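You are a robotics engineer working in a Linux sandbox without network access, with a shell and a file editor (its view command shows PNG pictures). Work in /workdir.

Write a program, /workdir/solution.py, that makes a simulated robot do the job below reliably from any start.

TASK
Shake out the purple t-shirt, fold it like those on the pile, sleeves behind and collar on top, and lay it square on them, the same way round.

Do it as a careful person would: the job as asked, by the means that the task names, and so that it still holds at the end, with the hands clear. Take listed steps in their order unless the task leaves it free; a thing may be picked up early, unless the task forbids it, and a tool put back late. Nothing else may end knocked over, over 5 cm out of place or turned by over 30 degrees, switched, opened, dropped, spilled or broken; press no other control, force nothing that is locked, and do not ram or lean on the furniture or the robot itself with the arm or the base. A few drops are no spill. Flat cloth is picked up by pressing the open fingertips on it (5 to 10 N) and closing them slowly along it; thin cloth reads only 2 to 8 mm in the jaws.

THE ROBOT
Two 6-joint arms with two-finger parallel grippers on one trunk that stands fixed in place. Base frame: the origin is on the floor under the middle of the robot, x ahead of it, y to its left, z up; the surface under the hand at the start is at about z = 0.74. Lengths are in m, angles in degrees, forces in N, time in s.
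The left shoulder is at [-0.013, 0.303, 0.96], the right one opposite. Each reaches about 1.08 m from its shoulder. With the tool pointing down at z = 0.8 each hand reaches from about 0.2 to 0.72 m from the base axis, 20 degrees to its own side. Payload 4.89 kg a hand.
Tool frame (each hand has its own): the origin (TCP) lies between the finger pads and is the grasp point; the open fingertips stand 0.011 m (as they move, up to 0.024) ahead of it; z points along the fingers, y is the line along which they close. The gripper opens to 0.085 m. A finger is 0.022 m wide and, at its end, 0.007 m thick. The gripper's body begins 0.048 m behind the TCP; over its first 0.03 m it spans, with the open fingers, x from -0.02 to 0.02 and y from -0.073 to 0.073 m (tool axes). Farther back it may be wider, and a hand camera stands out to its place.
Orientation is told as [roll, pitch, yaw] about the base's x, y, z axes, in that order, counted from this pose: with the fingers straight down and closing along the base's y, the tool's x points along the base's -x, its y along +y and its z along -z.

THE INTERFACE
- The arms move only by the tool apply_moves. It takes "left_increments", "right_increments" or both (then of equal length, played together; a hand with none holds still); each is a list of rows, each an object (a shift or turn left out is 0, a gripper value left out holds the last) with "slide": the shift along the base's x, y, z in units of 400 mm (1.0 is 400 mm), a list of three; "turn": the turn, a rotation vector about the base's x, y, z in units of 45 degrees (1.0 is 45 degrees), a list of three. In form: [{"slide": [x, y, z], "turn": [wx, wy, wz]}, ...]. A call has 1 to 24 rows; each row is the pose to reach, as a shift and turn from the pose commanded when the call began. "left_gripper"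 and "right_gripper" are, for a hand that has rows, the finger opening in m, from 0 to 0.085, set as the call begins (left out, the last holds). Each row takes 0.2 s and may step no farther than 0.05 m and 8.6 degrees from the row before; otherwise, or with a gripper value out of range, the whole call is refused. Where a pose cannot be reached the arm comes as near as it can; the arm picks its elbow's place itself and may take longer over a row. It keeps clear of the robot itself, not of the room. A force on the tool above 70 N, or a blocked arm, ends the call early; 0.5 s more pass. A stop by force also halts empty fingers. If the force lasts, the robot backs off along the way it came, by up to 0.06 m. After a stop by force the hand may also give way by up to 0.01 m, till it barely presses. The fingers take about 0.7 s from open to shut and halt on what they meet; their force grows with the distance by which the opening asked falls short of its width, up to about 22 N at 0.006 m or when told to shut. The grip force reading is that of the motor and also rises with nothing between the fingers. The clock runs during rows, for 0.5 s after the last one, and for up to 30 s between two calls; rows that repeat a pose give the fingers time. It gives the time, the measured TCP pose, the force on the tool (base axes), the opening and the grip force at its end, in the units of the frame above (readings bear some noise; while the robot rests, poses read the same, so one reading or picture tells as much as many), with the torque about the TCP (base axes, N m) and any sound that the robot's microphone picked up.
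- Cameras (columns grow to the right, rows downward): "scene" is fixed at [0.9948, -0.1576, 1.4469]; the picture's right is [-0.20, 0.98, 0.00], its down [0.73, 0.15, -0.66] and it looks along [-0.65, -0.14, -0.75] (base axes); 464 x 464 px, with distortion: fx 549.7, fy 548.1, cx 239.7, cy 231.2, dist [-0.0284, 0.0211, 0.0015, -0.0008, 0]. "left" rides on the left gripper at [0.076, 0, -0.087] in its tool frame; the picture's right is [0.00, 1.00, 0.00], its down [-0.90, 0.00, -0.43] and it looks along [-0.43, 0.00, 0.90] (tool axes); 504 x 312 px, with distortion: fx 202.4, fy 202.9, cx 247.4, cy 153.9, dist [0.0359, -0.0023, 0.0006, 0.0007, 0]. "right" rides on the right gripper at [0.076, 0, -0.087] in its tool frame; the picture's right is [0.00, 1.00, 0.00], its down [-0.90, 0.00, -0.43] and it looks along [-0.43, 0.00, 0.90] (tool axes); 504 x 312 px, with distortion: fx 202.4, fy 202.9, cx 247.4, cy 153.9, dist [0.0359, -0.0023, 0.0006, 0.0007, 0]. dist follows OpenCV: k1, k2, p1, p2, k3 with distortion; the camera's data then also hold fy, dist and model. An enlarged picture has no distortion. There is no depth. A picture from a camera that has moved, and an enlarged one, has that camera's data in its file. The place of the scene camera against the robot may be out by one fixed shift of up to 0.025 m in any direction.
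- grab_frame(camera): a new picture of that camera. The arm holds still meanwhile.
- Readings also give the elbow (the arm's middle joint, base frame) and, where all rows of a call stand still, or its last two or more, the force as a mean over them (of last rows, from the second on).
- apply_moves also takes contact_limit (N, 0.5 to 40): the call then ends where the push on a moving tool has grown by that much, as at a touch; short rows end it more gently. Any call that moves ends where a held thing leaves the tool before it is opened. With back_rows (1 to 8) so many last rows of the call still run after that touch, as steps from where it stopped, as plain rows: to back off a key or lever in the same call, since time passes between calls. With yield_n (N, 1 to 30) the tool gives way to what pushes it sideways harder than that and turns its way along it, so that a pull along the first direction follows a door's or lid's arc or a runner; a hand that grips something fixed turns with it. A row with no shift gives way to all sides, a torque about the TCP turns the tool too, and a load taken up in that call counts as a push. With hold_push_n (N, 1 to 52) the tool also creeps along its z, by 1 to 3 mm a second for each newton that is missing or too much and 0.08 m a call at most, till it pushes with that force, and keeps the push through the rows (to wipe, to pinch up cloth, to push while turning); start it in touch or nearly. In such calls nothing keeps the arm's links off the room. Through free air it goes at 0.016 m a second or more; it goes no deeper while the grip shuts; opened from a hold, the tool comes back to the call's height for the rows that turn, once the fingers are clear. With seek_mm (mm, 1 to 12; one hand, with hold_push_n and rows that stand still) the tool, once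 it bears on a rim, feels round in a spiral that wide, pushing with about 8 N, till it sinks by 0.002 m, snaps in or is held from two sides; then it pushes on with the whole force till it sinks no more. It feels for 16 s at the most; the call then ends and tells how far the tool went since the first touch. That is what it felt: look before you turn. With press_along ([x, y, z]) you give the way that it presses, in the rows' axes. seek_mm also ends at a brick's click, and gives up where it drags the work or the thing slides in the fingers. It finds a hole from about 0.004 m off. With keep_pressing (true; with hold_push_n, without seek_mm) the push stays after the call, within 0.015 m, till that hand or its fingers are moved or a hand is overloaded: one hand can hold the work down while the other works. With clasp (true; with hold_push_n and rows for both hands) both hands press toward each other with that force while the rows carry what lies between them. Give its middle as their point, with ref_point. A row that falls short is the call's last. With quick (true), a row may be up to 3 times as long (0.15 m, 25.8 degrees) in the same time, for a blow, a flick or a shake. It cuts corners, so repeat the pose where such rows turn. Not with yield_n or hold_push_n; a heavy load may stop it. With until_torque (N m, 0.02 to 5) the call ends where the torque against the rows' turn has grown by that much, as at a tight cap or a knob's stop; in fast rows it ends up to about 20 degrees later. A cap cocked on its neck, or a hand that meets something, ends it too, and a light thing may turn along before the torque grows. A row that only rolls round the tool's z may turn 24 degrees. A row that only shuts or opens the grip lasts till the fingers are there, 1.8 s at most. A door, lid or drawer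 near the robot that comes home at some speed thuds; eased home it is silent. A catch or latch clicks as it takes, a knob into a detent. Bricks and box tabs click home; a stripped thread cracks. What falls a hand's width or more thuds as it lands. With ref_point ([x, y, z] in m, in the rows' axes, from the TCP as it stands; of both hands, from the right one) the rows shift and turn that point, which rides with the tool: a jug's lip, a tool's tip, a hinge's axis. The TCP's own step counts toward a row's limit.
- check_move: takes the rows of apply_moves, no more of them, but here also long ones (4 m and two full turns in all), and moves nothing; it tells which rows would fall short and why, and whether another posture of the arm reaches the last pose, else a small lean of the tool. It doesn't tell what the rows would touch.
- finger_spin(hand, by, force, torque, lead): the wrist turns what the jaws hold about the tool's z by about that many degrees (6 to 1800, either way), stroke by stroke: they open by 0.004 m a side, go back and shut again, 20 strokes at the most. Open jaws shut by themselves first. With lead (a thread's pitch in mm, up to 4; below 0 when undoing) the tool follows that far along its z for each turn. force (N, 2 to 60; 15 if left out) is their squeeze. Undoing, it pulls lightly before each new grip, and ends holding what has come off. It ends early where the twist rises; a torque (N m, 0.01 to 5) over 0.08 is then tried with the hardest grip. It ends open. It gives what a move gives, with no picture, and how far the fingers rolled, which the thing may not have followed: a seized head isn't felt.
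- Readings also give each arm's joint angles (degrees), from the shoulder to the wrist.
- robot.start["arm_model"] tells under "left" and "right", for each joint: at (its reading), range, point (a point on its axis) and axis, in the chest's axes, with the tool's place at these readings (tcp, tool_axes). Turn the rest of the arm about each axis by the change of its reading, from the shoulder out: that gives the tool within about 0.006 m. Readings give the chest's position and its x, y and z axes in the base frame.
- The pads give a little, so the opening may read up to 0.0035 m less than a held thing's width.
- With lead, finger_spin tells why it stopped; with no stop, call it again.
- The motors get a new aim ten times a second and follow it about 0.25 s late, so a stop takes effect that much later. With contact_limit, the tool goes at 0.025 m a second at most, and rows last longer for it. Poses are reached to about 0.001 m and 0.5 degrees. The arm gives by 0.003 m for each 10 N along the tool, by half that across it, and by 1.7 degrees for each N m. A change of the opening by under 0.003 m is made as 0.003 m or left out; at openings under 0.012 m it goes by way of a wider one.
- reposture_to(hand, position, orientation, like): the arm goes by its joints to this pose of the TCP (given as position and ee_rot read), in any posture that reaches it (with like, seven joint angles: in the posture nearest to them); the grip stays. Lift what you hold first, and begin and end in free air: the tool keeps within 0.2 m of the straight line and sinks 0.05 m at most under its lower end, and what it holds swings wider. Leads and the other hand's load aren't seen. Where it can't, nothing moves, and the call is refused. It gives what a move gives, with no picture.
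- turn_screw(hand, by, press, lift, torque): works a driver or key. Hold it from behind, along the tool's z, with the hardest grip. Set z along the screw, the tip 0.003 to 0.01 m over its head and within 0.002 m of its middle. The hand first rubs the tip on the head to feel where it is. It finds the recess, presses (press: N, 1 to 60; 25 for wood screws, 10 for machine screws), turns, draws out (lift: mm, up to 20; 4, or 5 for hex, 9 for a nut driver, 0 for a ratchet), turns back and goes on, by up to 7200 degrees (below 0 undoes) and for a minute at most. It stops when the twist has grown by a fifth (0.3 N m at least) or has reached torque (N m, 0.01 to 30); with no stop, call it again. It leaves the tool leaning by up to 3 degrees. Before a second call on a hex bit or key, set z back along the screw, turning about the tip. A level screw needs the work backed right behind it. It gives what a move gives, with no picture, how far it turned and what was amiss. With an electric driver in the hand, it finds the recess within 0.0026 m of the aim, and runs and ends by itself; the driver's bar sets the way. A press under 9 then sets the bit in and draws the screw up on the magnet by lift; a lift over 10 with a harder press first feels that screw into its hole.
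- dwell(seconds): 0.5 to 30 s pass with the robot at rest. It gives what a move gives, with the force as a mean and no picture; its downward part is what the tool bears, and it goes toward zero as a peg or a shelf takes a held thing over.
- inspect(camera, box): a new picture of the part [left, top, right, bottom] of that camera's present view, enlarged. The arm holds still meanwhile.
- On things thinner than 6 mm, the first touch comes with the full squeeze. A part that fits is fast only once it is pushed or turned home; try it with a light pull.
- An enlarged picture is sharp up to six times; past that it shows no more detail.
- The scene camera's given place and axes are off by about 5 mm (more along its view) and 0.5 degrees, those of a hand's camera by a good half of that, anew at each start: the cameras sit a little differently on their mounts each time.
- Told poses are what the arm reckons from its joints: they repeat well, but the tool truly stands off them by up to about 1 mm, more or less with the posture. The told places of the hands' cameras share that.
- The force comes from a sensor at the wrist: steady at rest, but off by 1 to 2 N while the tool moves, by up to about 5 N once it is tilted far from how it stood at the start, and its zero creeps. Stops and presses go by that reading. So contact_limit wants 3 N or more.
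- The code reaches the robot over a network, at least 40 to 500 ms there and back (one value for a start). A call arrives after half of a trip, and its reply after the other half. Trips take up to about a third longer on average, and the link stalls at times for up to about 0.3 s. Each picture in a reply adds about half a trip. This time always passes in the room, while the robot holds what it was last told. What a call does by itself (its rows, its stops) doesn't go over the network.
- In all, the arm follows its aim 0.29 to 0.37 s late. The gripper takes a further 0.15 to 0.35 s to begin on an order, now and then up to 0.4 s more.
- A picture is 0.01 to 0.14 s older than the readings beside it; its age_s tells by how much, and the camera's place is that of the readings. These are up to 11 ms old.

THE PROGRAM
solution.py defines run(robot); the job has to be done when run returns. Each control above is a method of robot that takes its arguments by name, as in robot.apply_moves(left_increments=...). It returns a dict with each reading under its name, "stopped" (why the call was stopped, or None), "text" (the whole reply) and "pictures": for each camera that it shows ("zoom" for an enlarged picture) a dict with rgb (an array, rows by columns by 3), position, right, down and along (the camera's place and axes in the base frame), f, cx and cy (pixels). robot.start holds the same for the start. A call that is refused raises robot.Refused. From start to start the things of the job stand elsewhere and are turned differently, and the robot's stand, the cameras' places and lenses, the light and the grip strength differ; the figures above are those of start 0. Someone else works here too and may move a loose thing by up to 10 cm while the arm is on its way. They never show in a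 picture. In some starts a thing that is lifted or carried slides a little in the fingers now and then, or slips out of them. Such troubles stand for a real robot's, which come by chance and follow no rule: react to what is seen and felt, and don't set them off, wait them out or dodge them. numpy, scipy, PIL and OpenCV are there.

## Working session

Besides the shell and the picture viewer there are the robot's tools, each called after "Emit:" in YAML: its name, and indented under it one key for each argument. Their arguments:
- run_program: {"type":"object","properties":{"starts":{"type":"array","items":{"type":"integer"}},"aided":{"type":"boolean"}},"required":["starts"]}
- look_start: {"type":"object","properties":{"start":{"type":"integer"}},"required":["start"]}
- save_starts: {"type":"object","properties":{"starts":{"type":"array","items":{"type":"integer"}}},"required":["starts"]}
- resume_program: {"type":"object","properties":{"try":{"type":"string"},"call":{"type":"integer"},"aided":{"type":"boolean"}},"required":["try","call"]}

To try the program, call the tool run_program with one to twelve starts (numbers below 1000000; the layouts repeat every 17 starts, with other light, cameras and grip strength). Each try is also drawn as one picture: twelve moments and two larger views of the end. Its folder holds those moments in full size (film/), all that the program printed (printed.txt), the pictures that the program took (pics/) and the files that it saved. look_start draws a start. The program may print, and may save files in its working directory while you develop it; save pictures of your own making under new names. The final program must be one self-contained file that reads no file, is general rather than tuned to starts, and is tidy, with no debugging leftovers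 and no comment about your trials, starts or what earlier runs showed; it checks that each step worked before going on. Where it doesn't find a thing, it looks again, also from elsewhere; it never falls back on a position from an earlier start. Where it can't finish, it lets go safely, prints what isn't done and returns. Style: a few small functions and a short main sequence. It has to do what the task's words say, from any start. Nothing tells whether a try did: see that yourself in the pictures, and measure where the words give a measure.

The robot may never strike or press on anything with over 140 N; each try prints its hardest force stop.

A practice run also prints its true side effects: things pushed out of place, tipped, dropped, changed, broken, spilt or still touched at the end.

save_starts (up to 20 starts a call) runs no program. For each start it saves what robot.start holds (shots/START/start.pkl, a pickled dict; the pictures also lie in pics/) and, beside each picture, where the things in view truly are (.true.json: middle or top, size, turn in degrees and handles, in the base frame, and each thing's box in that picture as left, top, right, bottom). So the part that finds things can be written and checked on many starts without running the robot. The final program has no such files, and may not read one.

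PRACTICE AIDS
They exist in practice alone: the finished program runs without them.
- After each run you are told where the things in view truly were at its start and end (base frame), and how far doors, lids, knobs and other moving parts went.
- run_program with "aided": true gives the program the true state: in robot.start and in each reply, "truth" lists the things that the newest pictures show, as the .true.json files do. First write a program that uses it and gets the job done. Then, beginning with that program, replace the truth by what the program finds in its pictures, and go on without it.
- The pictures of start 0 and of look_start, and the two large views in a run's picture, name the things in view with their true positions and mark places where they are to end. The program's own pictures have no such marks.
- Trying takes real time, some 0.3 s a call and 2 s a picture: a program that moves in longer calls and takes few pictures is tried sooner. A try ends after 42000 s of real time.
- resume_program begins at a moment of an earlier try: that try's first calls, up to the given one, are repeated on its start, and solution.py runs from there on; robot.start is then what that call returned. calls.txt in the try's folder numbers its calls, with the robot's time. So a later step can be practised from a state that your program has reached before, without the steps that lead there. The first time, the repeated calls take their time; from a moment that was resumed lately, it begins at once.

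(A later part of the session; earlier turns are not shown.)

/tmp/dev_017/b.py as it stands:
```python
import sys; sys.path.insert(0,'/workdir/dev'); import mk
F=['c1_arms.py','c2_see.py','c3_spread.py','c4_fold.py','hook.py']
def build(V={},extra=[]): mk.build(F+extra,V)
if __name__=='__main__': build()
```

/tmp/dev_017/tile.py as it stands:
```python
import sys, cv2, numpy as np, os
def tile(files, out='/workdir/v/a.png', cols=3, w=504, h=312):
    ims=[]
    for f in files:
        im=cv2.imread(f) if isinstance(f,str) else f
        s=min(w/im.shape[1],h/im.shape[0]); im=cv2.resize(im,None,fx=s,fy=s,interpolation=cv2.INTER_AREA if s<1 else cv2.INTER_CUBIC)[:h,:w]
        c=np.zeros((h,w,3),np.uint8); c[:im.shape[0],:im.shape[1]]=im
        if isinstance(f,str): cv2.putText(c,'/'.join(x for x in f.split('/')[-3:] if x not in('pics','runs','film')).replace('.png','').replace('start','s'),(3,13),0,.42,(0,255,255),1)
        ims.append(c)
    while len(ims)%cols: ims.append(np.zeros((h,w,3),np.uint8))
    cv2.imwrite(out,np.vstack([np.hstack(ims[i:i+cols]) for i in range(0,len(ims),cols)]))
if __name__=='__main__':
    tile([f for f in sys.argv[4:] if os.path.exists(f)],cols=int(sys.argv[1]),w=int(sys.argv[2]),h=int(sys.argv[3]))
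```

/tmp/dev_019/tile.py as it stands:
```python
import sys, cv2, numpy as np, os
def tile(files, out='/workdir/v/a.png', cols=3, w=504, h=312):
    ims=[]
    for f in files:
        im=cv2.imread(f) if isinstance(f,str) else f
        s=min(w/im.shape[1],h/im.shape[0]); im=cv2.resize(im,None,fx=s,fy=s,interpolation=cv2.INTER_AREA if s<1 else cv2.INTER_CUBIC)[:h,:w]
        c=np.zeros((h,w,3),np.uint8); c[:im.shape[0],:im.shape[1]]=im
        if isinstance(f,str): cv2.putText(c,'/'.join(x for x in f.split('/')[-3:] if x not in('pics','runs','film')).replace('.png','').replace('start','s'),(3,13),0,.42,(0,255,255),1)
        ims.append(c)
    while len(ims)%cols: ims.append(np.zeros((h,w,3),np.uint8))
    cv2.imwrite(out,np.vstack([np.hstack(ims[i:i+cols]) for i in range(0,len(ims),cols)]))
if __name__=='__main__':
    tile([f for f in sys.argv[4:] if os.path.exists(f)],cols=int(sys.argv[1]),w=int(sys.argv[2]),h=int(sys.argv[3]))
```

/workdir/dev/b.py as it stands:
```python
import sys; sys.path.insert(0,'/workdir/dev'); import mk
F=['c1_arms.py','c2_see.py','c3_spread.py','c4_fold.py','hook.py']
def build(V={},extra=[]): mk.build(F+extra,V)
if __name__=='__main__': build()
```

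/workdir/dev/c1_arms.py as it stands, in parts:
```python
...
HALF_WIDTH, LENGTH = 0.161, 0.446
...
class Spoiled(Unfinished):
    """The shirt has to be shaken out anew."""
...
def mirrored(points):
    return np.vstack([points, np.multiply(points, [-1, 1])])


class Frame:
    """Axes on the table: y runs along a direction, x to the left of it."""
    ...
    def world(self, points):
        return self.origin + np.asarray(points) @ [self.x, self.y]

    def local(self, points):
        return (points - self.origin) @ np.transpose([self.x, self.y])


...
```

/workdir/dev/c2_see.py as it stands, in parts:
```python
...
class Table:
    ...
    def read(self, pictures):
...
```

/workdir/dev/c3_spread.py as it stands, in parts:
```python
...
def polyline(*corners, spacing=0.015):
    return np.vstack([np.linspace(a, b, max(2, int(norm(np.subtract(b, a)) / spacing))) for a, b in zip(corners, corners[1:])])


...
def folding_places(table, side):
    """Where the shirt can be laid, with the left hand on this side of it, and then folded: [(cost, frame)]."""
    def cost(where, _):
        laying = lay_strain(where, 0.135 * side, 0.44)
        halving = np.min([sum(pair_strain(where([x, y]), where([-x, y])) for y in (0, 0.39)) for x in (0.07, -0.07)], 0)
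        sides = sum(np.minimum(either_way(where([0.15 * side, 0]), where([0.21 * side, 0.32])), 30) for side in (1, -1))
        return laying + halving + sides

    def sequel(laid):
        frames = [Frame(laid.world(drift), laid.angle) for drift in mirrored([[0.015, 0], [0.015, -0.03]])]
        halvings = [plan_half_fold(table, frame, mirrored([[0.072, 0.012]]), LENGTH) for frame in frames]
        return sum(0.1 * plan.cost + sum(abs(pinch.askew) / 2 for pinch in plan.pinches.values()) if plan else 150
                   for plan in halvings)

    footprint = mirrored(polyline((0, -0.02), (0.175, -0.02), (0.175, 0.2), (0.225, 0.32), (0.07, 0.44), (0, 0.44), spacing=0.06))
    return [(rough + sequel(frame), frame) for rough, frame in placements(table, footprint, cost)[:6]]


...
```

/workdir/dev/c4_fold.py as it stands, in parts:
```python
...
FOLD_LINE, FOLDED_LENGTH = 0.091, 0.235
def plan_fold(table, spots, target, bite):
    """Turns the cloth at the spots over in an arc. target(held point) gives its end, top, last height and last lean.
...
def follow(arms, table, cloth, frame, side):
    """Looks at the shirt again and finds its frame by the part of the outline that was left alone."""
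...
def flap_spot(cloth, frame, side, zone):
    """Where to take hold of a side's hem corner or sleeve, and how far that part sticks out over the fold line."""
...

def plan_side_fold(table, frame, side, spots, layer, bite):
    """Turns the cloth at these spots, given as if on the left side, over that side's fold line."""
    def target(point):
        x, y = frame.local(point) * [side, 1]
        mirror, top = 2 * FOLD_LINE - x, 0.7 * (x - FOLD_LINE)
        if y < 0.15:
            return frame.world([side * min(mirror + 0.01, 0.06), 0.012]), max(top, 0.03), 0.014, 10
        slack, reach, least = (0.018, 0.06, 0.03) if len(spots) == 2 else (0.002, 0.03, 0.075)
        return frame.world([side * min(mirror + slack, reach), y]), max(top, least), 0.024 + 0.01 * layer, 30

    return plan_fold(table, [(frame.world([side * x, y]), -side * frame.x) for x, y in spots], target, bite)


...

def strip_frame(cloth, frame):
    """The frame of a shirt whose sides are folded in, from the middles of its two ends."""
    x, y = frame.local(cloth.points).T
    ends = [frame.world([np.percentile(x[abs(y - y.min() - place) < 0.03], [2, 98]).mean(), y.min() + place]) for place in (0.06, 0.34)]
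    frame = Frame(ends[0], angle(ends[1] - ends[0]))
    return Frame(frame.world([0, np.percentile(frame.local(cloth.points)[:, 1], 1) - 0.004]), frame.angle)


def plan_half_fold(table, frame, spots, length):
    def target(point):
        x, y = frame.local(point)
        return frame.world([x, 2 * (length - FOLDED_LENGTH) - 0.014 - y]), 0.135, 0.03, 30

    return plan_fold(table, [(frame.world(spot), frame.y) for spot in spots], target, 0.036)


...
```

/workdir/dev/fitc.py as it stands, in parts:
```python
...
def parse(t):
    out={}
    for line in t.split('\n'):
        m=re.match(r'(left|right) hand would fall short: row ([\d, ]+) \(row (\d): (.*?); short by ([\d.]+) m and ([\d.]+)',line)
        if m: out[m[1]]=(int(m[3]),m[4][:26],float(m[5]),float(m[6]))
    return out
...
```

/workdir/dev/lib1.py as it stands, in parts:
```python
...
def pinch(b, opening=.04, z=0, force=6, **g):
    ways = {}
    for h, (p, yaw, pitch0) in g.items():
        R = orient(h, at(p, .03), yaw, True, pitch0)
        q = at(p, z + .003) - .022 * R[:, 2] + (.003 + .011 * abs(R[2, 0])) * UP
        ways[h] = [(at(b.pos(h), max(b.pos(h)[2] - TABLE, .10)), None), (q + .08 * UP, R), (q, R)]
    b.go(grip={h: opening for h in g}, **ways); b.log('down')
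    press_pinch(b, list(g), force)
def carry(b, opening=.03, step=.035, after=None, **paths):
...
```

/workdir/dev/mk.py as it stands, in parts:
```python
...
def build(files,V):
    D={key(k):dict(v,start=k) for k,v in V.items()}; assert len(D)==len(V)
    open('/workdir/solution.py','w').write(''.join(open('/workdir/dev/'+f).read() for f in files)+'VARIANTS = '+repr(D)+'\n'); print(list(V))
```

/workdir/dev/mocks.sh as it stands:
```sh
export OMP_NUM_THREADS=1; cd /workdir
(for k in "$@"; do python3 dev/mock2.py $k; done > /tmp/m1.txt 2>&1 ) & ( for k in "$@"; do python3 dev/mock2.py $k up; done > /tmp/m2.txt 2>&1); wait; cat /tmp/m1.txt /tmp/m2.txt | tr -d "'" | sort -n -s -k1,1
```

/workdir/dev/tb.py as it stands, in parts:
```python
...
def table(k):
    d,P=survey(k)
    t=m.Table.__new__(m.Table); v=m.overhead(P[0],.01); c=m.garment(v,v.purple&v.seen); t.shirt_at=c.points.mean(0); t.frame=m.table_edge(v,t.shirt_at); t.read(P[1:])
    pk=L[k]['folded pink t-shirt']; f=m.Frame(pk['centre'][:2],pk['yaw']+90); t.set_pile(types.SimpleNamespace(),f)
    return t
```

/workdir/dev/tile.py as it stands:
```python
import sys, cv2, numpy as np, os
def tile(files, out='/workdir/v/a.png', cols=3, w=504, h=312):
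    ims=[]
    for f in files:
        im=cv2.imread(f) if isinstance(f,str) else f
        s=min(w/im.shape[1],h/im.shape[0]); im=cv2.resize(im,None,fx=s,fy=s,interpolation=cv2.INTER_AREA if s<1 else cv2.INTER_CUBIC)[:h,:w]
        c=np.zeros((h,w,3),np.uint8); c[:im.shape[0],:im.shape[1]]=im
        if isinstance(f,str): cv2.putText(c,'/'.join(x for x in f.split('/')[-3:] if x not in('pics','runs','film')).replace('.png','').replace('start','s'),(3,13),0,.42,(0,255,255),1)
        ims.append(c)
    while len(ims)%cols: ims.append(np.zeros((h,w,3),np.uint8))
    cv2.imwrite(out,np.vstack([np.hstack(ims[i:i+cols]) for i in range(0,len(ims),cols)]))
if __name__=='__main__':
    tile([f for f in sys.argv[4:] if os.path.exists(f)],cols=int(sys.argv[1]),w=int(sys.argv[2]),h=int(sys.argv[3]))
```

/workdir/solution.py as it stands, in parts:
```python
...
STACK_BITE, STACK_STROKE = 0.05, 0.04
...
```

View /workdir/v/a.png

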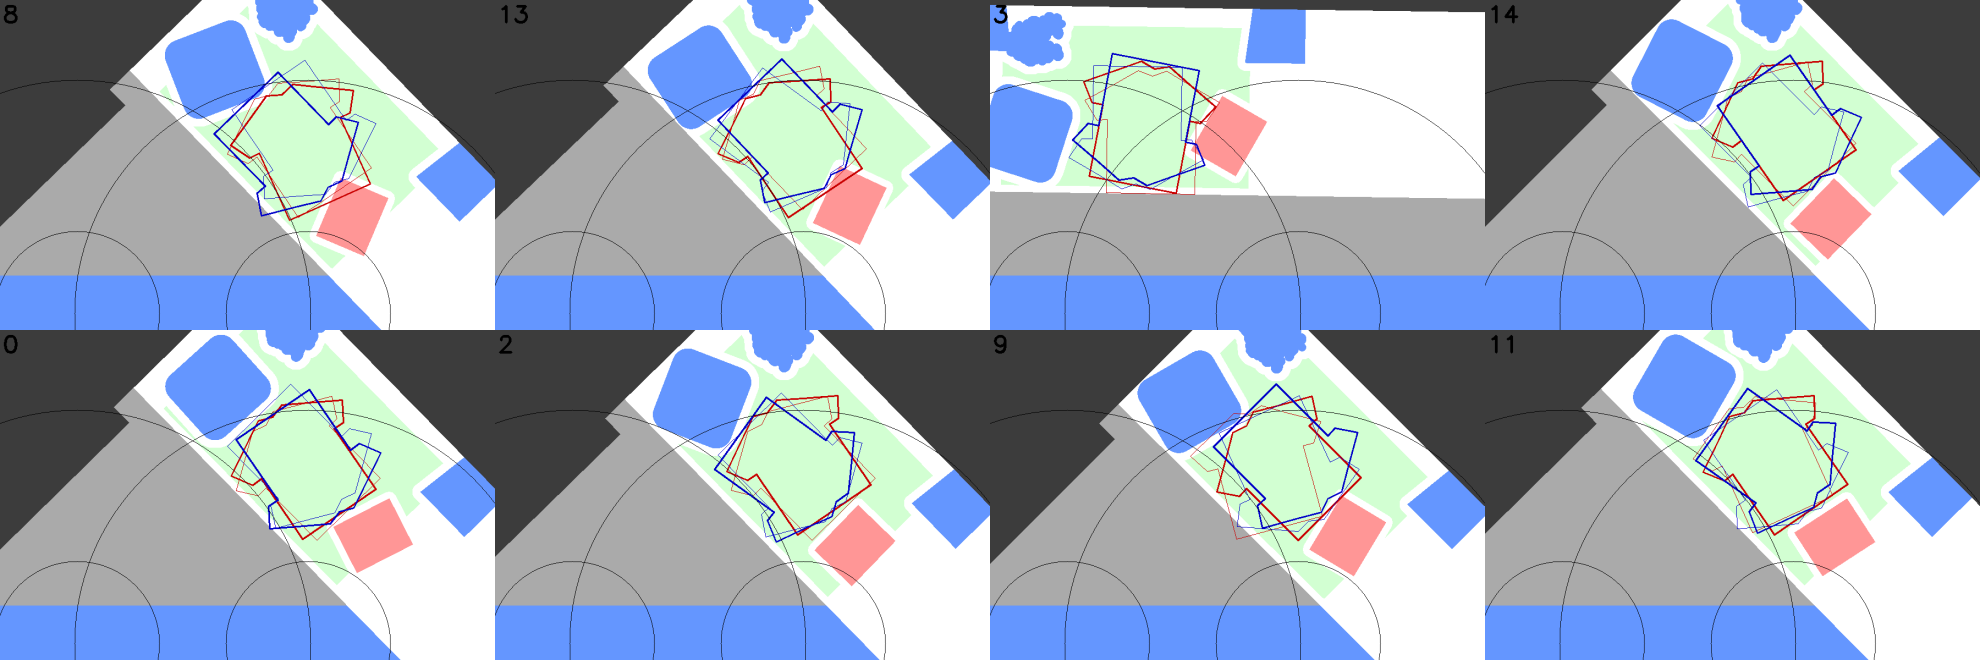

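```bash
cd /workdir; python3 - <<'E'
import re
p='dev/c4_fold.py'; s=open(p).read()
old=s[s.index('def plan_side_fold'):s.index('def strip_frame')]
new='''def plan_side_fold(table, frame, side, spots, layer=0, bite=0.03, aside=0.0):
    """Turns the cloth at these spots, given as if on the left side, over that side's fold line.
    The spots are moved aside, away from the shirt's tips, by this much."""
    def target(point):
        x, y = frame.local(point) * [side, 1]
        mirror, top = 2 * FOLD_LINE - x, 0.7 * (x - FOLD_LINE)
        if y < 0.2:
            return frame.world([side * min(mirror + 0.01, 0.06), 0.012 + aside]), max(top, 0.03), 0.014, 10
        slack, reach, least = (0.018, 0.06, 0.03) if len(spots) == 2 else (0.002, 0.03, 0.075)
        return frame.world([side * min(mirror + slack, reach), y]), max(top, least), 0.024 + 0.01 * layer, 30

    spots = [(x, y + aside) if y < 0.2 else (x - 0.6 * aside, y) for x, y in spots]
    plan = plan_fold(table, [(frame.world([side * x, y]), -side * frame.x) for x, y in spots], target, bite)
    if plan and (len(spots) == 1 or plan.cost < 280):
        return plan


def fold_sides(arms, table, cloth, frame):
    """Folds both sides with their sleeves onto the back; gives what is seen then, and the frame."""
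    for layer, side in enumerate(sorted((1, -1), key=lambda side: side * frame.x @ table.frame.y)):
        bite = 0.03
        for zones in (["hem", "sleeve"], ["sleeve"], ["hem"], ["sleeve"], ["hem"]):
            spots, excesses = zip(*[flap_spot(cloth, frame, side, zone) for zone in zones])
            plans = (plan_side_fold(table, frame, side, spots, layer, bite, aside) for aside in (0, 0.02, 0.04)[:5 - 2 * len(zones)])
            plan = next(filter(None, plans), None) if min(excesses) > 0.02 else None
            if plan:
                bite = bite if arms.carry(plan, stroke=0.02) else 0.042
                cloth, frame = follow(arms, table, cloth, frame, side)
        if max(flap_spot(cloth, frame, side, zone)[1] for zone in ("hem", "sleeve")) > 0.035:
            raise Spoiled("a side would not stay folded in")
    return cloth, frame


'''
s=s.replace(old,new); open(p,'w').write(s)
p='dev/c3_spread.py'; s=open(p).read()
old=s[s.index('    def sequel(laid):'):s.index('    footprint = mirrored(polyline((0, -0.02), (0.175')]
new='''    def sequel(laid):
        frames = [Frame(laid.world(drift), laid.angle) for drift in mirrored([[0.015, 0], [0.015, -0.03]])]
        plans = [plan_half_fold(table, frame, mirrored([[0.072, 0.012]]), LENGTH) for frame in frames]
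        plans += [plan_side_fold(table, laid, side, [spot]) for side in (1, -1) for spot in ([0.155, -0.005], [0.215, 0.31])]
        return sum(0.1 * plan.cost + sum(abs(pinch.askew) / 2 for pinch in plan.pinches.values()) if plan else 150
                   for plan in plans)

'''
s=s.replace(old,new); open(p,'w').write(s)
E
python3 dev/b.py; time bash dev/mocks.sh 8 13 3 14 5 15 9 0
```

```text
[]
0 lay 90 [-0.27  0.25] side (rl, 186) side (r, 5) side (r, 3) half (lr, 111, -20>40) placed (r, 29, 74, [10]) clock 193.1
0 lay -100 [0.14 0.29] side (lr, 141, -20>40) side (r, 5) side (r, 2) half (rl, 175, 20>-40) placed (r, 33, -96, [7]) clock 195.0
3 lay 0 [-0.1   0.02] side (rl, 11) side (rl, 28, 65>-130) half (lr, 53) placed (r, 68, 148, [10]) clock 185.8
3 lay -180 [-0.04  0.45] side (lr, 101) side (l, 4) side (l, 6) half (rl, 54, -40>80) placed (r, 17, -29, [7]) clock 189.9
5 lay 0 [-0.06  0.05] side (rl, 7) side (rl, 7) half (lr, 24) placed (r, 55, -159, [10]) clock 175.7
5 lay -180 [-0.04  0.46] side (rl, 20) side (l, 4) side (l, 2) half (rl, 22) placed (r, 15, 22, [10]) clock 190.4
8 lay 100 [-0.23  0.26] side (rl, 74) side (r, 5) side (r, 7) half (lr, 137, -40>80) placed (r, 36, 104, [7]) clock 198.7
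8 lay -90 [0.19 0.22] side (lr, 20) side (r, 5) side (r, 5) half (rl, 103, -40>80, 20>-40) placed (r, 28, -70, [10]) clock 189.1
9 lay 90 [-0.22  0.27] side (rl, 136) side (r, 5) side (r, 3) half (lr, 73) placed (r, 36, 103, [7]) clock 191.7
9 lay -90 [0.21 0.3 ] side (lr, 63) side (r, 5) side (r, 7) half (rl, 128, 40>-80) placed (r, 29, -78, [7]) clock 186.0
13 lay 90 [-0.23  0.27] side (rl, 141) side (r, 5) side (r, 7) half (lr, 96, -20>40) placed (r, 38, 113, [10]) clock 194.0
13 lay -90 [0.19 0.27] side (lr, 67) side (r, 5) side (r, 14) half (rl, 186, 65>-130) placed (r, 27, -70, [10]) clock 196.6
14 lay 90 [-0.22  0.28] side (rl, 138) side (r, 5) side (r, 3) half (lr, 71, -20>40) placed (r, 32, 93, [7]) clock 193.4
14 lay -110 [0.16 0.33] side (lr, 164) side (r, 5) side (r, 2) half (rl, 72, 40>-80) placed (r, 28, -71, [7]) clock 193.5
15 lay 0 [-0.05  0.05] side (rl, 7) side (rl, 7) half (lr, 24) placed (r, 56, 155, [10]) clock 176.3
15 lay 160 [-0.14  0.46] side (rl, 7) side (rl, 98, 20>-40) half (rl, 17) placed (r, 9, -4, [7]) clock 178.2
real	3m47.449s
user	7m14.443s
sys	0m6.914s
```

```bash
cd /workdir; python3 - <<'E'
import sys; sys.path.insert(0,'/workdir/dev'); import b
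S=[48,50,51,53,54,56,59,60,62,64,108,66]
b.build({s:dict(STACK_STROKE=(-0.06,0.04)[i%2],cap=600) for i,s in enumerate(S)})
E
python3 -c "import ast;ast.parse(open('/workdir/solution.py').read())"; tail -c 600 solution.py
```

```text
[48, 50, 51, 53, 54, 56, 59, 60, 62, 64, 108, 66]
856': {'STACK_STROKE': -0.06, 'cap': 600, 'start': 51}, '417.098': {'STACK_STROKE': 0.04, 'cap': 600, 'start': 53}, '594.038': {'STACK_STROKE': -0.06, 'cap': 600, 'start': 54}, '441.749': {'STACK_STROKE': 0.04, 'cap': 600, 'start': 56}, '510.57': {'STACK_STROKE': -0.06, 'cap': 600, 'start': 59}, '530.111': {'STACK_STROKE': 0.04, 'cap': 600, 'start': 60}, '493.773': {'STACK_STROKE': -0.06, 'cap': 600, 'start': 62}, '610.358': {'STACK_STROKE': 0.04, 'cap': 600, 'start': 64}, '565.775': {'STACK_STROKE': -0.06, 'cap': 600, 'start': 108}, '476.487': {'STACK_STROKE': 0.04, 'cap': 600, 'start': 66}}
```

Emit:
run_program:
  starts: [48,50,51,53,54,56,59,60,62,64,108,66]
  aided: true

```text
start 48: the program ran to its end; ended at 607 s after 216 calls; force stops 0; side effects: none; picture: runs/029_start48/film.png
truly, at the start (base frame, m): purple t-shirt middle [0.696, -0.321, 0.772], its own corners (two of the hem, then the upper outer ends) [[0.636, -0.269, 0.741], [0.693, -0.314, 0.741], [0.661, -0.425, 0.741], [0.711, -0.228, 0.741]], the middle of its top edge [0.739, -0.397, 0.745], 20% lying open; folded pink t-shirt middle [0.405, -0.557, 0.771], turned -134.0 degrees; folded yellow t-shirt middle [0.405, -0.562, 0.75], turned -135.0 degrees
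truly, at the end (base frame, m): purple t-shirt middle [0.736, -0.263, 0.747], its own corners (two of the hem, then the upper outer ends) [[0.484, -0.25, 0.742], [0.676, -0.502, 0.743], [0.952, -0.38, 0.751], [0.697, -0.029, 0.746]], the middle of its top edge [0.73, -0.273, 0.752], 70% lying open; folded pink t-shirt middle [0.351, -0.496, 0.771], turned -135.0 degrees; folded yellow t-shirt middle [0.363, -0.517, 0.75], turned -138.0 degrees
Starting over: the shirt on the pile is off the pile's edges and askew and not showing its front
Not done: cap

start 50: the program ran to its end; ended at 609 s after 238 calls; force stops 0; side effects: none; picture: runs/029_start50/film.png
truly, at the start (base frame, m): purple t-shirt middle [0.713, -0.23, 0.775], its own corners (two of the hem, then the upper outer ends) [[0.677, -0.255, 0.741], [0.698, -0.206, 0.742], [0.788, -0.141, 0.741], [0.726, -0.298, 0.741]], the middle of its top edge [0.734, -0.209, 0.796], 19% lying open; folded pink t-shirt middle [0.463, -0.521, 0.771], turned -106.0 degrees; folded yellow t-shirt middle [0.461, -0.527, 0.75], turned -107.0 degrees
truly, at the end (base frame, m): purple t-shirt middle [0.745, -0.251, 0.749], its own corners (two of the hem, then the upper outer ends) [[0.865, -0.056, 0.76], [0.985, -0.178, 0.759], [0.719, -0.322, 0.755], [0.635, -0.33, 0.764]], the middle of its top edge [0.602, -0.39, 0.743], 58% lying open; folded pink t-shirt middle [0.428, -0.527, 0.771], turned -108.0 degrees; folded yellow t-shirt middle [0.436, -0.536, 0.75], turned -107.0 degrees
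Starting over: the shirt on the pile is off the pile's edges and askew and ragged and not showing its front
Not done: cap

start 51: the program ran to its end; ended at 628 s after 252 calls; force stops 0; side effects: none; picture: runs/029_start51/film.png
truly, at the start (base frame, m): purple t-shirt middle [0.731, -0.352, 0.775], its own corners (two of the hem, then the upper outer ends) [[0.767, -0.326, 0.741], [0.746, -0.375, 0.742], [0.656, -0.44, 0.741], [0.718, -0.283, 0.741]], the middle of its top edge [0.71, -0.372, 0.796], 18% lying open; folded pink t-shirt middle [0.453, -0.656, 0.771], turned -153.0 degrees; folded yellow t-shirt middle [0.45, -0.659, 0.75], turned -154.0 degrees
truly, at the end (base frame, m): purple t-shirt middle [0.744, -0.405, 0.745], its own corners (two of the hem, then the upper outer ends) [[0.811, -0.16, 0.755], [0.975, -0.402, 0.759], [0.778, -0.573, 0.747], [0.532, -0.34, 0.756]], the middle of its top edge [0.587, -0.526, 0.742], 87% lying open; folded pink t-shirt middle [0.431, -0.614, 0.771], turned -152.0 degrees; folded yellow t-shirt middle [0.432, -0.628, 0.75], turned -154.0 degrees
Starting over: the shirt on the pile is off the pile's edges and ragged and not showing its front
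Not done: cap

start 53: the program ran to its end; ended at 616 s after 211 calls; force stops 0; side effects: none; picture: runs/029_start53/film.png
truly, at the start (base frame, m): purple t-shirt middle [0.678, -0.335, 0.775], its own corners (two of the hem, then the upper outer ends) [[0.642, -0.361, 0.741], [0.663, -0.312, 0.742], [0.752, -0.247, 0.741], [0.69, -0.404, 0.741]], the middle of its top edge [0.699, -0.315, 0.796], 19% lying open; folded pink t-shirt middle [0.417, -0.608, 0.771], turned -134.0 degrees; folded yellow t-shirt middle [0.417, -0.613, 0.75], turned -135.0 degrees
truly, at the end (base frame, m): purple t-shirt middle [0.665, -0.407, 0.756], its own corners (two of the hem, then the upper outer ends) [[0.683, -0.391, 0.744], [0.642, -0.141, 0.742], [0.636, -0.487, 0.761], [0.727, -0.609, 0.749]], the middle of its top edge [0.603, -0.475, 0.742], 44% lying open; folded pink t-shirt middle [0.41, -0.606, 0.771], turned -134.0 degrees; folded yellow t-shirt middle [0.416, -0.616, 0.75], turned -134.0 degrees
Starting over: the shirt on the pile is not showing its front
Not done: cap

start 54: the program ran to its end; ended at 618 s after 238 calls; force stops 0; side effects: none; picture: runs/029_start54/film.png
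truly, at the start (base frame, m): purple t-shirt middle [0.716, 0.218, 0.775], its own corners (two of the hem, then the upper outer ends) [[0.723, 0.262, 0.741], [0.743, 0.212, 0.742], [0.726, 0.102, 0.741], [0.658, 0.258, 0.741]], the middle of its top edge [0.715, 0.188, 0.796], 18% lying open; folded pink t-shirt middle [0.706, -0.168, 0.771], turned -120.0 degrees; folded yellow t-shirt middle [0.704, -0.168, 0.75], turned -121.0 degrees; washing tub middle [0.711, 0.566, 0.782], turned -110.0 degrees
truly, at the end (base frame, m): purple t-shirt middle [0.877, 0.086, 0.748], its own corners (two of the hem, then the upper outer ends) [[0.829, 0.302, 0.751], [0.988, 0.127, 0.756], [0.869, 0.054, 0.743], [0.647, 0.05, 0.743]], the middle of its top edge [0.862, -0.095, 0.742], 69% lying open; washing tub middle [0.711, 0.566, 0.782], turned -110.0 degrees
Starting over: the shirt on the pile is off the pile's edges and ragged and not showing its front
Not done: cap

start 56: the program ran to its end; ended at 616 s after 205 calls; force stops 0; side effects: none; picture: runs/029_start56/film.png
truly, at the start (base frame, m): purple t-shirt middle [0.616, 0.168, 0.775], its own corners (two of the hem, then the upper outer ends) [[0.623, 0.212, 0.741], [0.643, 0.162, 0.742], [0.626, 0.052, 0.741], [0.558, 0.208, 0.741]], the middle of its top edge [0.615, 0.138, 0.796], 18% lying open; folded pink t-shirt middle [0.585, -0.243, 0.771], turned -71.0 degrees; folded yellow t-shirt middle [0.589, -0.245, 0.75], turned -72.0 degrees; washing tub middle [0.602, 0.562, 0.782], turned -78.0 degrees
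truly, at the end (base frame, m): purple t-shirt middle [0.756, 0.085, 0.754], its own corners (two of the hem, then the upper outer ends) [[0.68, 0.187, 0.742], [0.833, 0.303, 0.762], [0.751, 0.036, 0.745], [0.784, -0.093, 0.742]], the middle of its top edge [0.789, -0.08, 0.756], 37% lying open; washing tub middle [0.602, 0.562, 0.782], turned -78.0 degrees; folded pink t-shirt middle [0.543, -0.251, 0.771], turned -72.0 degrees; folded yellow t-shirt middle [0.566, -0.244, 0.75], turned -74.0 degrees
Starting over: the shirt on the pile is off the pile's edges
Not done: cap

start 59: the program ran to its end; ended at 604 s after 231 calls; force stops 0; side effects: none; picture: runs/029_start59/film.png
truly, at the start (base frame, m): purple t-shirt middle [0.677, -0.331, 0.772], its own corners (two of the hem, then the upper outer ends) [[0.738, -0.382, 0.741], [0.68, -0.338, 0.741], [0.713, -0.227, 0.741], [0.663, -0.423, 0.741]], the middle of its top edge [0.635, -0.254, 0.745], 20% lying open; folded pink t-shirt middle [0.412, -0.58, 0.771], turned -113.0 degrees; folded yellow t-shirt middle [0.412, -0.586, 0.75], turned -114.0 degrees
truly, at the end (base frame, m): purple t-shirt middle [0.685, -0.432, 0.754], its own corners (two of the hem, then the upper outer ends) [[0.589, -0.448, 0.757], [0.653, -0.511, 0.762], [0.696, -0.461, 0.76], [0.641, -0.417, 0.755]], the middle of its top edge [0.592, -0.524, 0.742], 29% lying open; folded pink t-shirt middle [0.412, -0.581, 0.771], turned -114.0 degrees; folded yellow t-shirt middle [0.412, -0.586, 0.75], turned -114.0 degrees
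Starting over: the shirt on the pile is of another size and off the pile's edges and ragged and not showing its front
Not done: cap

start 60: the program ran to its end; ended at 614 s after 233 calls; force stops 0; side effects: none; picture: runs/029_start60/film.png
truly, at the start (base frame, m): purple t-shirt middle [0.677, -0.331, 0.772], its own corners (two of the hem, then the upper outer ends) [[0.738, -0.382, 0.741], [0.68, -0.338, 0.741], [0.713, -0.227, 0.741], [0.663, -0.423, 0.741]], the middle of its top edge [0.635, -0.254, 0.745], 20% lying open; folded pink t-shirt middle [0.452, -0.6, 0.771], turned -121.0 degrees; folded yellow t-shirt middle [0.456, -0.602, 0.75], turned -122.0 degrees
truly, at the end (base frame, m): purple t-shirt middle [0.433, -0.573, 0.793], its own corners (two of the hem, then the upper outer ends) [[0.537, -0.557, 0.785], [0.439, -0.682, 0.795], [0.418, -0.635, 0.792], [0.593, -0.52, 0.743]], the middle of its top edge [0.521, -0.61, 0.786], 31% lying open; folded pink t-shirt middle [0.417, -0.573, 0.771], turned -125.0 degrees; folded yellow t-shirt middle [0.431, -0.582, 0.75], turned -125.0 degrees
Starting over: the shirt on the pile is off the pile's edges and askew and ragged and not showing its front
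Not done: cap

start 62: the program ran to its end; ended at 633 s after 243 calls; force stops 0; side effects: none; picture: runs/029_start62/film.png
truly, at the start (base frame, m): purple t-shirt middle [0.731, -0.281, 0.775], its own corners (two of the hem, then the upper outer ends) [[0.767, -0.255, 0.741], [0.746, -0.305, 0.742], [0.656, -0.37, 0.741], [0.718, -0.212, 0.741]], the middle of its top edge [0.71, -0.302, 0.796], 18% lying open; folded pink t-shirt middle [0.447, -0.571, 0.771], turned -147.0 degrees; folded yellow t-shirt middle [0.44, -0.579, 0.75], turned -148.0 degrees
truly, at the end (base frame, m): purple t-shirt middle [0.752, -0.33, 0.749], its own corners (two of the hem, then the upper outer ends) [[0.954, -0.473, 0.761], [0.707, -0.392, 0.749], [0.785, -0.079, 0.757], [0.62, -0.507, 0.745]], the middle of its top edge [0.613, -0.248, 0.742], 59% lying open; folded pink t-shirt middle [0.419, -0.542, 0.771], turned -150.0 degrees; folded yellow t-shirt middle [0.426, -0.568, 0.75], turned -150.0 degrees
Starting over: the shirt on the pile is of another size and off the pile's edges and ragged and not showing its front
Not done: cap

start 64: the program ran to its end; ended at 619 s after 234 calls; force stops 0; side effects: none; picture: runs/029_start64/film.png
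truly, at the start (base frame, m): purple t-shirt middle [0.696, -0.321, 0.772], its own corners (two of the hem, then the upper outer ends) [[0.636, -0.269, 0.741], [0.693, -0.314, 0.741], [0.661, -0.425, 0.741], [0.711, -0.228, 0.741]], the middle of its top edge [0.739, -0.397, 0.745], 20% lying open; folded pink t-shirt middle [0.454, -0.589, 0.771], turned -115.0 degrees; folded yellow t-shirt middle [0.456, -0.593, 0.75], turned -116.0 degrees
truly, at the end (base frame, m): purple t-shirt middle [0.747, -0.368, 0.747], its own corners (two of the hem, then the upper outer ends) [[0.852, -0.174, 0.782], [0.978, -0.311, 0.761], [0.824, -0.581, 0.754], [0.651, -0.436, 0.762]], the middle of its top edge [0.588, -0.487, 0.745], 71% lying open; folded pink t-shirt middle [0.39, -0.564, 0.771], turned -119.0 degrees; folded yellow t-shirt middle [0.416, -0.581, 0.75], turned -119.0 degrees
Starting over: the shirt on the pile is off the pile's edges and askew and ragged and not showing its front
Not done: cap

start 108: the program ran to its end; ended at 622 s after 258 calls; force stops 0; side effects: none; picture: runs/029_start108/film.png
truly, at the start (base frame, m): purple t-shirt middle [0.696, -0.25, 0.772], its own corners (two of the hem, then the upper outer ends) [[0.636, -0.199, 0.741], [0.693, -0.243, 0.741], [0.661, -0.354, 0.741], [0.711, -0.158, 0.741]], the middle of its top edge [0.739, -0.327, 0.745], 20% lying open; folded pink t-shirt middle [0.38, -0.522, 0.771], turned -121.0 degrees; folded yellow t-shirt middle [0.384, -0.524, 0.75], turned -122.0 degrees
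truly, at the end (base frame, m): purple t-shirt middle [0.77, -0.288, 0.754], its own corners (two of the hem, then the upper outer ends) [[0.868, -0.269, 0.76], [0.808, -0.202, 0.759], [0.799, -0.255, 0.752], [0.808, -0.309, 0.763]], the middle of its top edge [0.862, -0.204, 0.742], 28% lying open; folded pink t-shirt middle [0.36, -0.485, 0.771], turned -125.0 degrees; folded yellow t-shirt middle [0.371, -0.493, 0.75], turned -125.0 degrees
Starting over: the shirt on the pile is off the pile's edges and ragged and not showing its front
Not done: cap

start 66: the program ran to its end; ended at 620 s after 221 calls; force stops 0; side effects: none; picture: runs/029_start66/film.png
truly, at the start (base frame, m): purple t-shirt middle [0.616, 0.142, 0.775], its own corners (two of the hem, then the upper outer ends) [[0.609, 0.098, 0.741], [0.589, 0.148, 0.742], [0.607, 0.257, 0.741], [0.674, 0.102, 0.741]], the middle of its top edge [0.617, 0.171, 0.796], 19% lying open; folded pink t-shirt middle [0.621, -0.225, 0.771], turned -115.0 degrees; washing tub middle [0.586, 0.518, 0.782], turned -91.0 degrees; folded yellow t-shirt middle [0.62, -0.225, 0.75], turned -116.0 degrees
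truly, at the end (base frame, m): purple t-shirt middle [0.691, 0.108, 0.749], its own corners (two of the hem, then the upper outer ends) [[0.855, 0.296, 0.759], [0.771, 0.087, 0.742], [0.763, -0.122, 0.743], [0.512, 0.243, 0.748]], the middle of its top edge [0.579, -0.005, 0.742], 61% lying open; washing tub middle [0.586, 0.518, 0.782], turned -91.0 degrees; folded pink t-shirt middle [0.631, -0.219, 0.771], turned -117.0 degrees; folded yellow t-shirt middle [0.629, -0.219, 0.75], turned -118.0 degrees
Starting over: the shirt on the pile is not showing its front
Not done: cap
```

```bash
cd /workdir; cat dev/ws.py; for s in 48 50 51 53 54 56 59 60 62 64 108 66; do echo "== $s"; sed "s/{'centre.*//" runs/029_start$s/log.txt | grep -v SHORT | awk '/plan_stacking/{f=1} f{print} /PRINT/{if(f)exit}' | cut -c1-260; done; python3 dev/ws.py 029 6 330 48 50 51 53 54 56 59 60 62 64 108 66
```

```text
"""close-ups of half fold and stacking: ws.py RUN COLS W starts..."""
import sys,glob; sys.path.insert(0,'/workdir/dev')
from tile import *
run=sys.argv[1]; cols=int(sys.argv[2]); w=int(sys.argv[3]); rows=[]
for s in sys.argv[4:]:
    fs=sorted(glob.glob(f'/workdir/runs/{run}_start{s}/w[0-9]*.png'))[-cols:]
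    for f in fs:
        im=cv2.imread(f); im=np.clip(im*(215/max(60,np.percentile(im,90))),0,255).astype(np.uint8); cv2.putText(im,s+' '+os.path.basename(f)[1:-4],(3,24),0,.9,(0,0,255),2)
        if 'half' not in f:
            for x in range(-118,119,12):
                for y in (-143,143): cv2.circle(im,(225+x,225+y),1,(0,255,0),-1)
            for y in range(-143,144,12):
                for x in (-118,118): cv2.circle(im,(225+x,225+y),1,(0,255,0),-1)
        rows.append(im)
    rows+=[np.zeros((w,w,3),np.uint8)]*(-len(fs)%cols)
tile(rows,cols=cols,w=w,h=w)
== 48
 364.1 plan_stacking call 131
 364.1   plan [[0.708, -0.387]] (31, []) cpu 1.2
 364.1       right closing -136 askew 0 from [0.708, -0.387, 0.0, 0.0, 0.0, -45.905] to [0.349, -0.509, 0.067, -5.219, 5.386, -133.956] leans [0, 0, 0, 0, 0, 0, 0, 8, 15, 22, 15, 8]
 374.6   pinch True ('right', 0.0056, [-0.016, -0.017, 0.006], [2.0, 2.5, 13.3])
 387.2   release ('right', 0.0049, [0.0, -0.0, -0.0])
 394.7   see purple 13 call 142 [0.408, -0.57] area 0.0381 emblem 9 whole True 
 394.7   rect [0.409, -0.572] -33.0 [0.203, 0.201] extent [[-0.112, -0.108], [0.106, 0.117]]
 394.7   faults {'of anothe': 0.97, 'off the p': 2.75, 'askew': 1.38, 'ragged': 0.95, 'not showi': 3.59} edges [[-0.111, -0.082], [0.098, 0.126]] pile [0.175, 0.207]
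 394.7 PRINT Starting over: the shirt on the pile is off the pile's edges and askew and not showing its front
== 50
 227.1 plan_stacking call 90
 227.1   plan [[0.721, -0.309]] (41, []) cpu 1.6
 227.1       right closing 40 askew 0 from [0.721, -0.309, 0.0, 0.0, 0.0, -49.787] to [0.387, -0.503, 0.067, -10.57, 0.885, 73.262] leans [0, 0, 0, 0, 0, 0, 0, 11, 17, 17, 17, 11]
 238.9   pinch True ('right', 0.006, [0.02, 0.015, 0.004], [-2.1, -2.7, 11.7])
 252.0   release ('right', 0.0055, [0.0, -0.0, 0.001])
 258.7   see purple 10 call 102 [0.48, -0.536] area 0.0376 emblem 4 whole True 
 258.7   rect [0.478, -0.543] -0.7 [0.203, 0.207] extent [[-0.11, -0.112], [0.106, 0.109]]
 258.7   faults {'of anothe': 0.9, 'off the p': 2.34, 'askew': 2.0, 'ragged': 1.56, 'not showi': 10.84} edges [[-0.115, -0.085], [0.103, 0.131]] pile [0.177, 0.21]
 258.7 PRINT Starting over: the shirt on the pile is off the pile's edges and askew and ragged and not showing its front
== 51
 278.4 plan_stacking call 113
 278.4   plan [[0.749, -0.399]] (34, []) cpu 1.0
 278.4       right closing -144 askew 0 from [0.749, -0.399, 0.0, 0.0, 0.0, -54.172] to [0.427, -0.595, 0.067, -4.39, 6.081, -152.493] leans [0, 0, 0, 0, 0, 0, 0, 7, 15, 22, 15, 7]
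 287.7   pinch True ('right', 0.0046, [-0.018, -0.015, 0.007], [3.3, 2.4, 11.4])
 299.2   release ('right', 0.0046, [-0.001, 0.001, -0.0])
 305.8   see purple 12 call 124 [0.466, -0.681] area 0.0308 emblem 22 whole True 
 305.8   rect [0.472, -0.68] -61.5 [0.171, 0.205] extent [[-0.088, -0.109], [0.097, 0.114]]
 305.8   faults {'of anothe': 0.56, 'off the p': 3.15, 'askew': 0.12, 'ragged': 1.71, 'not showi': 1.29} edges [[-0.084, -0.065], [0.089, 0.142]] pile [0.178, 0.211]
 305.8 PRINT Starting over: the shirt on the pile is off the pile's edges and ragged and not showing its front
== 53
 507.4 plan_stacking call 170
 507.4   plan [[0.7, -0.397]] (26, []) cpu 1.0
 507.4       right closing -159 askew 0 from [0.7, -0.397, 0.0, 0.0, 0.0, -69.437] to [0.359, -0.557, 0.067, -9.656, 4.388, -132.914] leans [0, 0, 0, 0, 0, 0, 0, 11, 17, 24, 17, 11]
 518.7   pinch True ('right', 0.0072, [-0.022, -0.009, 0.006], [2.8, 0.6, 11.2])
 529.9   release ('right', 0.0064, [-0.0, 0.0, -0.0])
 537.4   see purple 16 call 181 [0.406, -0.612] area 0.039 emblem 21 whole True 
 537.4   rect [0.407, -0.614] -45.9 [0.188, 0.217] extent [[-0.099, -0.115], [0.098, 0.118]]
 537.4   faults {'of anothe': 0.19, 'off the p': 0.61, 'askew': 0.38, 'ragged': 0.65, 'not showi': 1.28} edges [[-0.104, -0.103], [0.087, 0.114]] pile [0.178, 0.211]
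 537.4 PRINT Starting over: the shirt on the pile is not showing its front
== 54
 252.1 plan_stacking call 100
 252.1   plan [[0.691, 0.196]] (66, []) cpu 1.0
 252.1       right closing -28 askew 0 from [0.691, 0.196, 0.0, 0.0, 0.0, 62.113] to [0.646, -0.128, 0.067, -6.629, 3.508, -119.365] leans [0, 0, 11, 17, 7, 0, 0, 7, 15, 22, 15, 7]
 262.2   pinch True ('right', 0.0056, [0.022, -0.009, 0.005], [-3.0, 2.5, 13.0])
 276.9   release ('right', 0.0051, [0.0, 0.0, -0.0])
 284.2   see purple 11 call 111 [0.727, -0.174] area 0.0416 emblem 15 whole True 
 284.2   rect [0.727, -0.173] -23.4 [0.203, 0.221] extent [[-0.109, -0.117], [0.113, 0.119]]
 284.2   faults {'of anothe': 0.77, 'off the p': 1.25, 'askew': 0.75, 'ragged': 1.04, 'not showi': 2.06} edges [[-0.105, -0.087], [0.104, 0.136]] pile [0.179, 0.212]
 284.2 PRINT Starting over: the shirt on the pile is off the pile's edges and ragged and not showing its front
== 56
 277.7 plan_stacking call 92
 277.7   plan [[0.641, 0.088]] (53, []) cpu 1.5
 277.7       right closing 1 askew 0 from [0.641, 0.088, 0.0, 0.0, 0.0, 91.463] to [0.52, -0.265, 0.067, -7.306, -7.689, -70.399] leans [0, 0, 0, 8, 0, 0, 0, 8, 17, 24, 17, 11]
 293.2   pinch True ('right', 0.0064, [0.026, 0.001, 0.005], [-3.5, -0.1, 12.3])
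 307.6   release ('right', 0.0053, [0.0, -0.0, -0.0])
 315.1   see purple 10 call 103 [0.591, -0.234] area 0.0386 emblem 38 whole True 
 315.1   rect [0.594, -0.232] 20.6 [0.183, 0.222] extent [[-0.095, -0.117], [0.095, 0.124]]
 315.1   faults {'of anothe': 0.18, 'off the p': 1.77, 'askew': 0.12, 'ragged': 0.72, 'not showi': 0.74} edges [[-0.086, -0.093], [0.097, 0.131]] pile [0.178, 0.212]
 315.1 PRINT Starting over: the shirt on the pile is off the pile's edges
== 59
 305.0 plan_stacking call 117
 305.0   plan [[0.75, -0.371]] (25, []) cpu 1.1
 305.0       right closing -143 askew 0 from [0.75, -0.371, 0.0, 0.0, 0.0, -53.196] to [0.344, -0.551, 0.067, -10.498, 1.512, -112.391] leans [0, 0, 0, 0, 0, 0, 0, 11, 17, 17, 17, 11]
 317.4   pinch True ('right', 0.006, [-0.017, -0.014, 0.005], [2.8, 1.9, 12.2])
 327.8   release ('right', 0.0044, [0.001, 0.0, 0.0])
 334.6   see purple 13 call 128 [0.432, -0.584] area 0.04 emblem 30 whole True 
 334.6   rect [0.427, -0.576] -15.4 [0.208, 0.216] extent [[-0.109, -0.114], [0.119, 0.119]]
 334.6   faults {'of anothe': 1.18, 'off the p': 1.41, 'askew': 0.88, 'ragged': 1.56, 'not showi': 1.16} edges [[-0.092, -0.088], [0.121, 0.128]] pile [0.174, 0.208]
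 334.6 PRINT Starting over: the shirt on the pile is of another size and off the pile's edges and ragged and not showing its front
== 60
 213.9 plan_stacking call 80
 213.9   plan [[0.754, -0.353]] (29, []) cpu 0.9
 213.9       right closing -135 askew 0 from [0.754, -0.353, 0.0, 0.0, 0.0, -44.514] to [0.388, -0.563, 0.067, -5.348, 5.258, -119.113] leans [0, 0, 0, 0, 0, 0, 0, 8, 15, 22, 15, 8]
 225.1   pinch True ('right', 0.0052, [-0.015, -0.018, 0.005], [2.0, 2.4, 11.6])
 236.0   release ('right', 0.0048, [0.001, 0.001, -0.0])
 242.7   see purple 9 call 90 [0.457, -0.608] area 0.0396 emblem 22 whole True 
 242.7   rect [0.46, -0.614] -42.1 [0.192, 0.231] extent [[-0.105, -0.126], [0.102, 0.129]]
 242.7   faults {'of anothe': 0.61, 'off the p': 1.79, 'askew': 1.62, 'ragged': 1.53, 'not showi': 1.34} edges [[-0.106, -0.094], [0.096, 0.139]] pile [0.177, 0.211]
 242.7 PRINT Starting over: the shirt on the pile is off the pile's edges and askew and ragged and not showing its front
== 62
 291.9 plan_stacking call 115
 291.9   plan [[0.737, -0.342]] (33, []) cpu 1.0
 291.9       right closing -141 askew 0 from [0.737, -0.342, 0.0, 0.0, 0.0, -50.947] to [0.406, -0.516, 0.067, -4.725, 5.824, -146.773] leans [0, 0, 0, 0, 0, 0, 0, 8, 15, 22, 15, 8]
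 305.3   pinch True ('right', 0.0067, [-0.017, -0.015, 0.008], [1.8, 2.6, 11.7])
 318.2   release ('right', 0.0048, [0.0, -0.0, 0.0])
 325.2   see purple 12 call 126 [0.438, -0.586] area 0.0336 emblem 19 whole True 
 325.2   rect [0.442, -0.577] -52.8 [0.2, 0.192] extent [[-0.106, -0.1], [0.11, 0.108]]
 325.2   faults {'of anothe': 1.01, 'off the p': 2.95, 'askew': 0.5, 'ragged': 1.78, 'not showi': 1.52} edges [[-0.103, -0.088], [0.101, 0.104]] pile [0.178, 0.209]
 325.2 PRINT Starting over: the shirt on the pile is of another size and off the pile's edges and ragged and not showing its front
== 64
 312.8 plan_stacking call 118
 312.8   plan [[0.739, -0.338]] (28, []) cpu 1.2
 312.8       right closing -134 askew 0 from [0.739, -0.338, 0.0, 0.0, 0.0, -44.218] to [0.387, -0.558, 0.067, -10.606, -0.145, -115.761] leans [0, 0, 0, 0, 0, 0, 0, 8, 17, 24, 17, 11]
 322.5   pinch True ('right', 0.0052, [-0.015, -0.017, 0.005], [2.6, 2.5, 12.4])
 333.4   release ('right', 0.0052, [-0.0, 0.0, 0.0])
 339.5   see purple 12 call 128 [0.456, -0.602] area 0.0365 emblem 6 whole True 
 339.5   rect [0.452, -0.602] 12.2 [0.194, 0.207] extent [[-0.109, -0.112], [0.102, 0.109]]
 339.5   faults {'of anothe': 0.59, 'off the p': 3.55, 'askew': 4.75, 'ragged': 1.35, 'not showi': 5.52} edges [[-0.115, -0.087], [0.108, 0.118]] pile [0.175, 0.208]
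 339.5 PRINT Starting over: the shirt on the pile is off the pile's edges and askew and ragged and not showing its front
== 108
 243.0 plan_stacking call 100
 243.0   plan [[0.707, -0.345]] (36, []) cpu 1.0
 243.0       right closing 52 askew 0 from [0.707, -0.345, 0.0, 0.0, 0.0, -37.567] to [0.313, -0.489, 0.067, 0.0, 0.0, 60.941] leans [0, 0, 0, 0, 0, 0, 0, 8, 15, 15, 8, 0]
 253.4   pinch True ('right', 0.0061, [0.016, 0.019, 0.004], [-2.2, -3.2, 12.2])
 265.6   release ('right', 0.0048, [0.0, -0.001, 0.001])
 272.1   see purple 11 call 111 [0.396, -0.548] area 0.0376 emblem 5 whole True 
 272.1   rect [0.395, -0.546] -28.1 [0.201, 0.202] extent [[-0.109, -0.109], [0.108, 0.113]]
 272.1   faults {'of anothe': 0.71, 'off the p': 2.37, 'askew': 0.12, 'ragged': 1.03, 'not showi': 6.54} edges [[-0.112, -0.071], [0.09, 0.134]] pile [0.18, 0.212]
 272.1 PRINT Starting over: the shirt on the pile is off the pile's edges and ragged and not showing its front
== 66
 473.8 plan_stacking call 167
 473.8   plan [[0.648, 0.085]] (56, []) cpu 1.0
 473.8       right closing -8 askew 0 from [0.648, 0.085, 0.0, 0.0, 0.0, -97.816] to [0.558, -0.197, 0.067, -6.41, 8.45, 65.662] leans [0, 0, 0, 8, 0, 0, 0, 8, 17, 24, 17, 11]
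 486.8   pinch True ('right', 0.006, [0.025, -0.002, 0.004], [-2.9, -0.6, 12.7])
 501.3   release ('right', 0.006, [-0.001, -0.0, -0.0])
 507.9   see purple 16 call 179 [0.631, -0.233] area 0.0383 emblem 21 whole True 
 507.9   rect [0.63, -0.23] -20.3 [0.182, 0.222] extent [[-0.095, -0.117], [0.1, 0.115]]
 507.9   faults {'of anothe': 0.27, 'off the p': 0.99, 'askew': 0.5, 'ragged': 0.76, 'not showi': 1.27} edges [[-0.092, -0.095], [0.092, 0.126]] pile [0.177, 0.21]
 507.9 PRINT Starting over: the shirt on the pile is not showing its front
```

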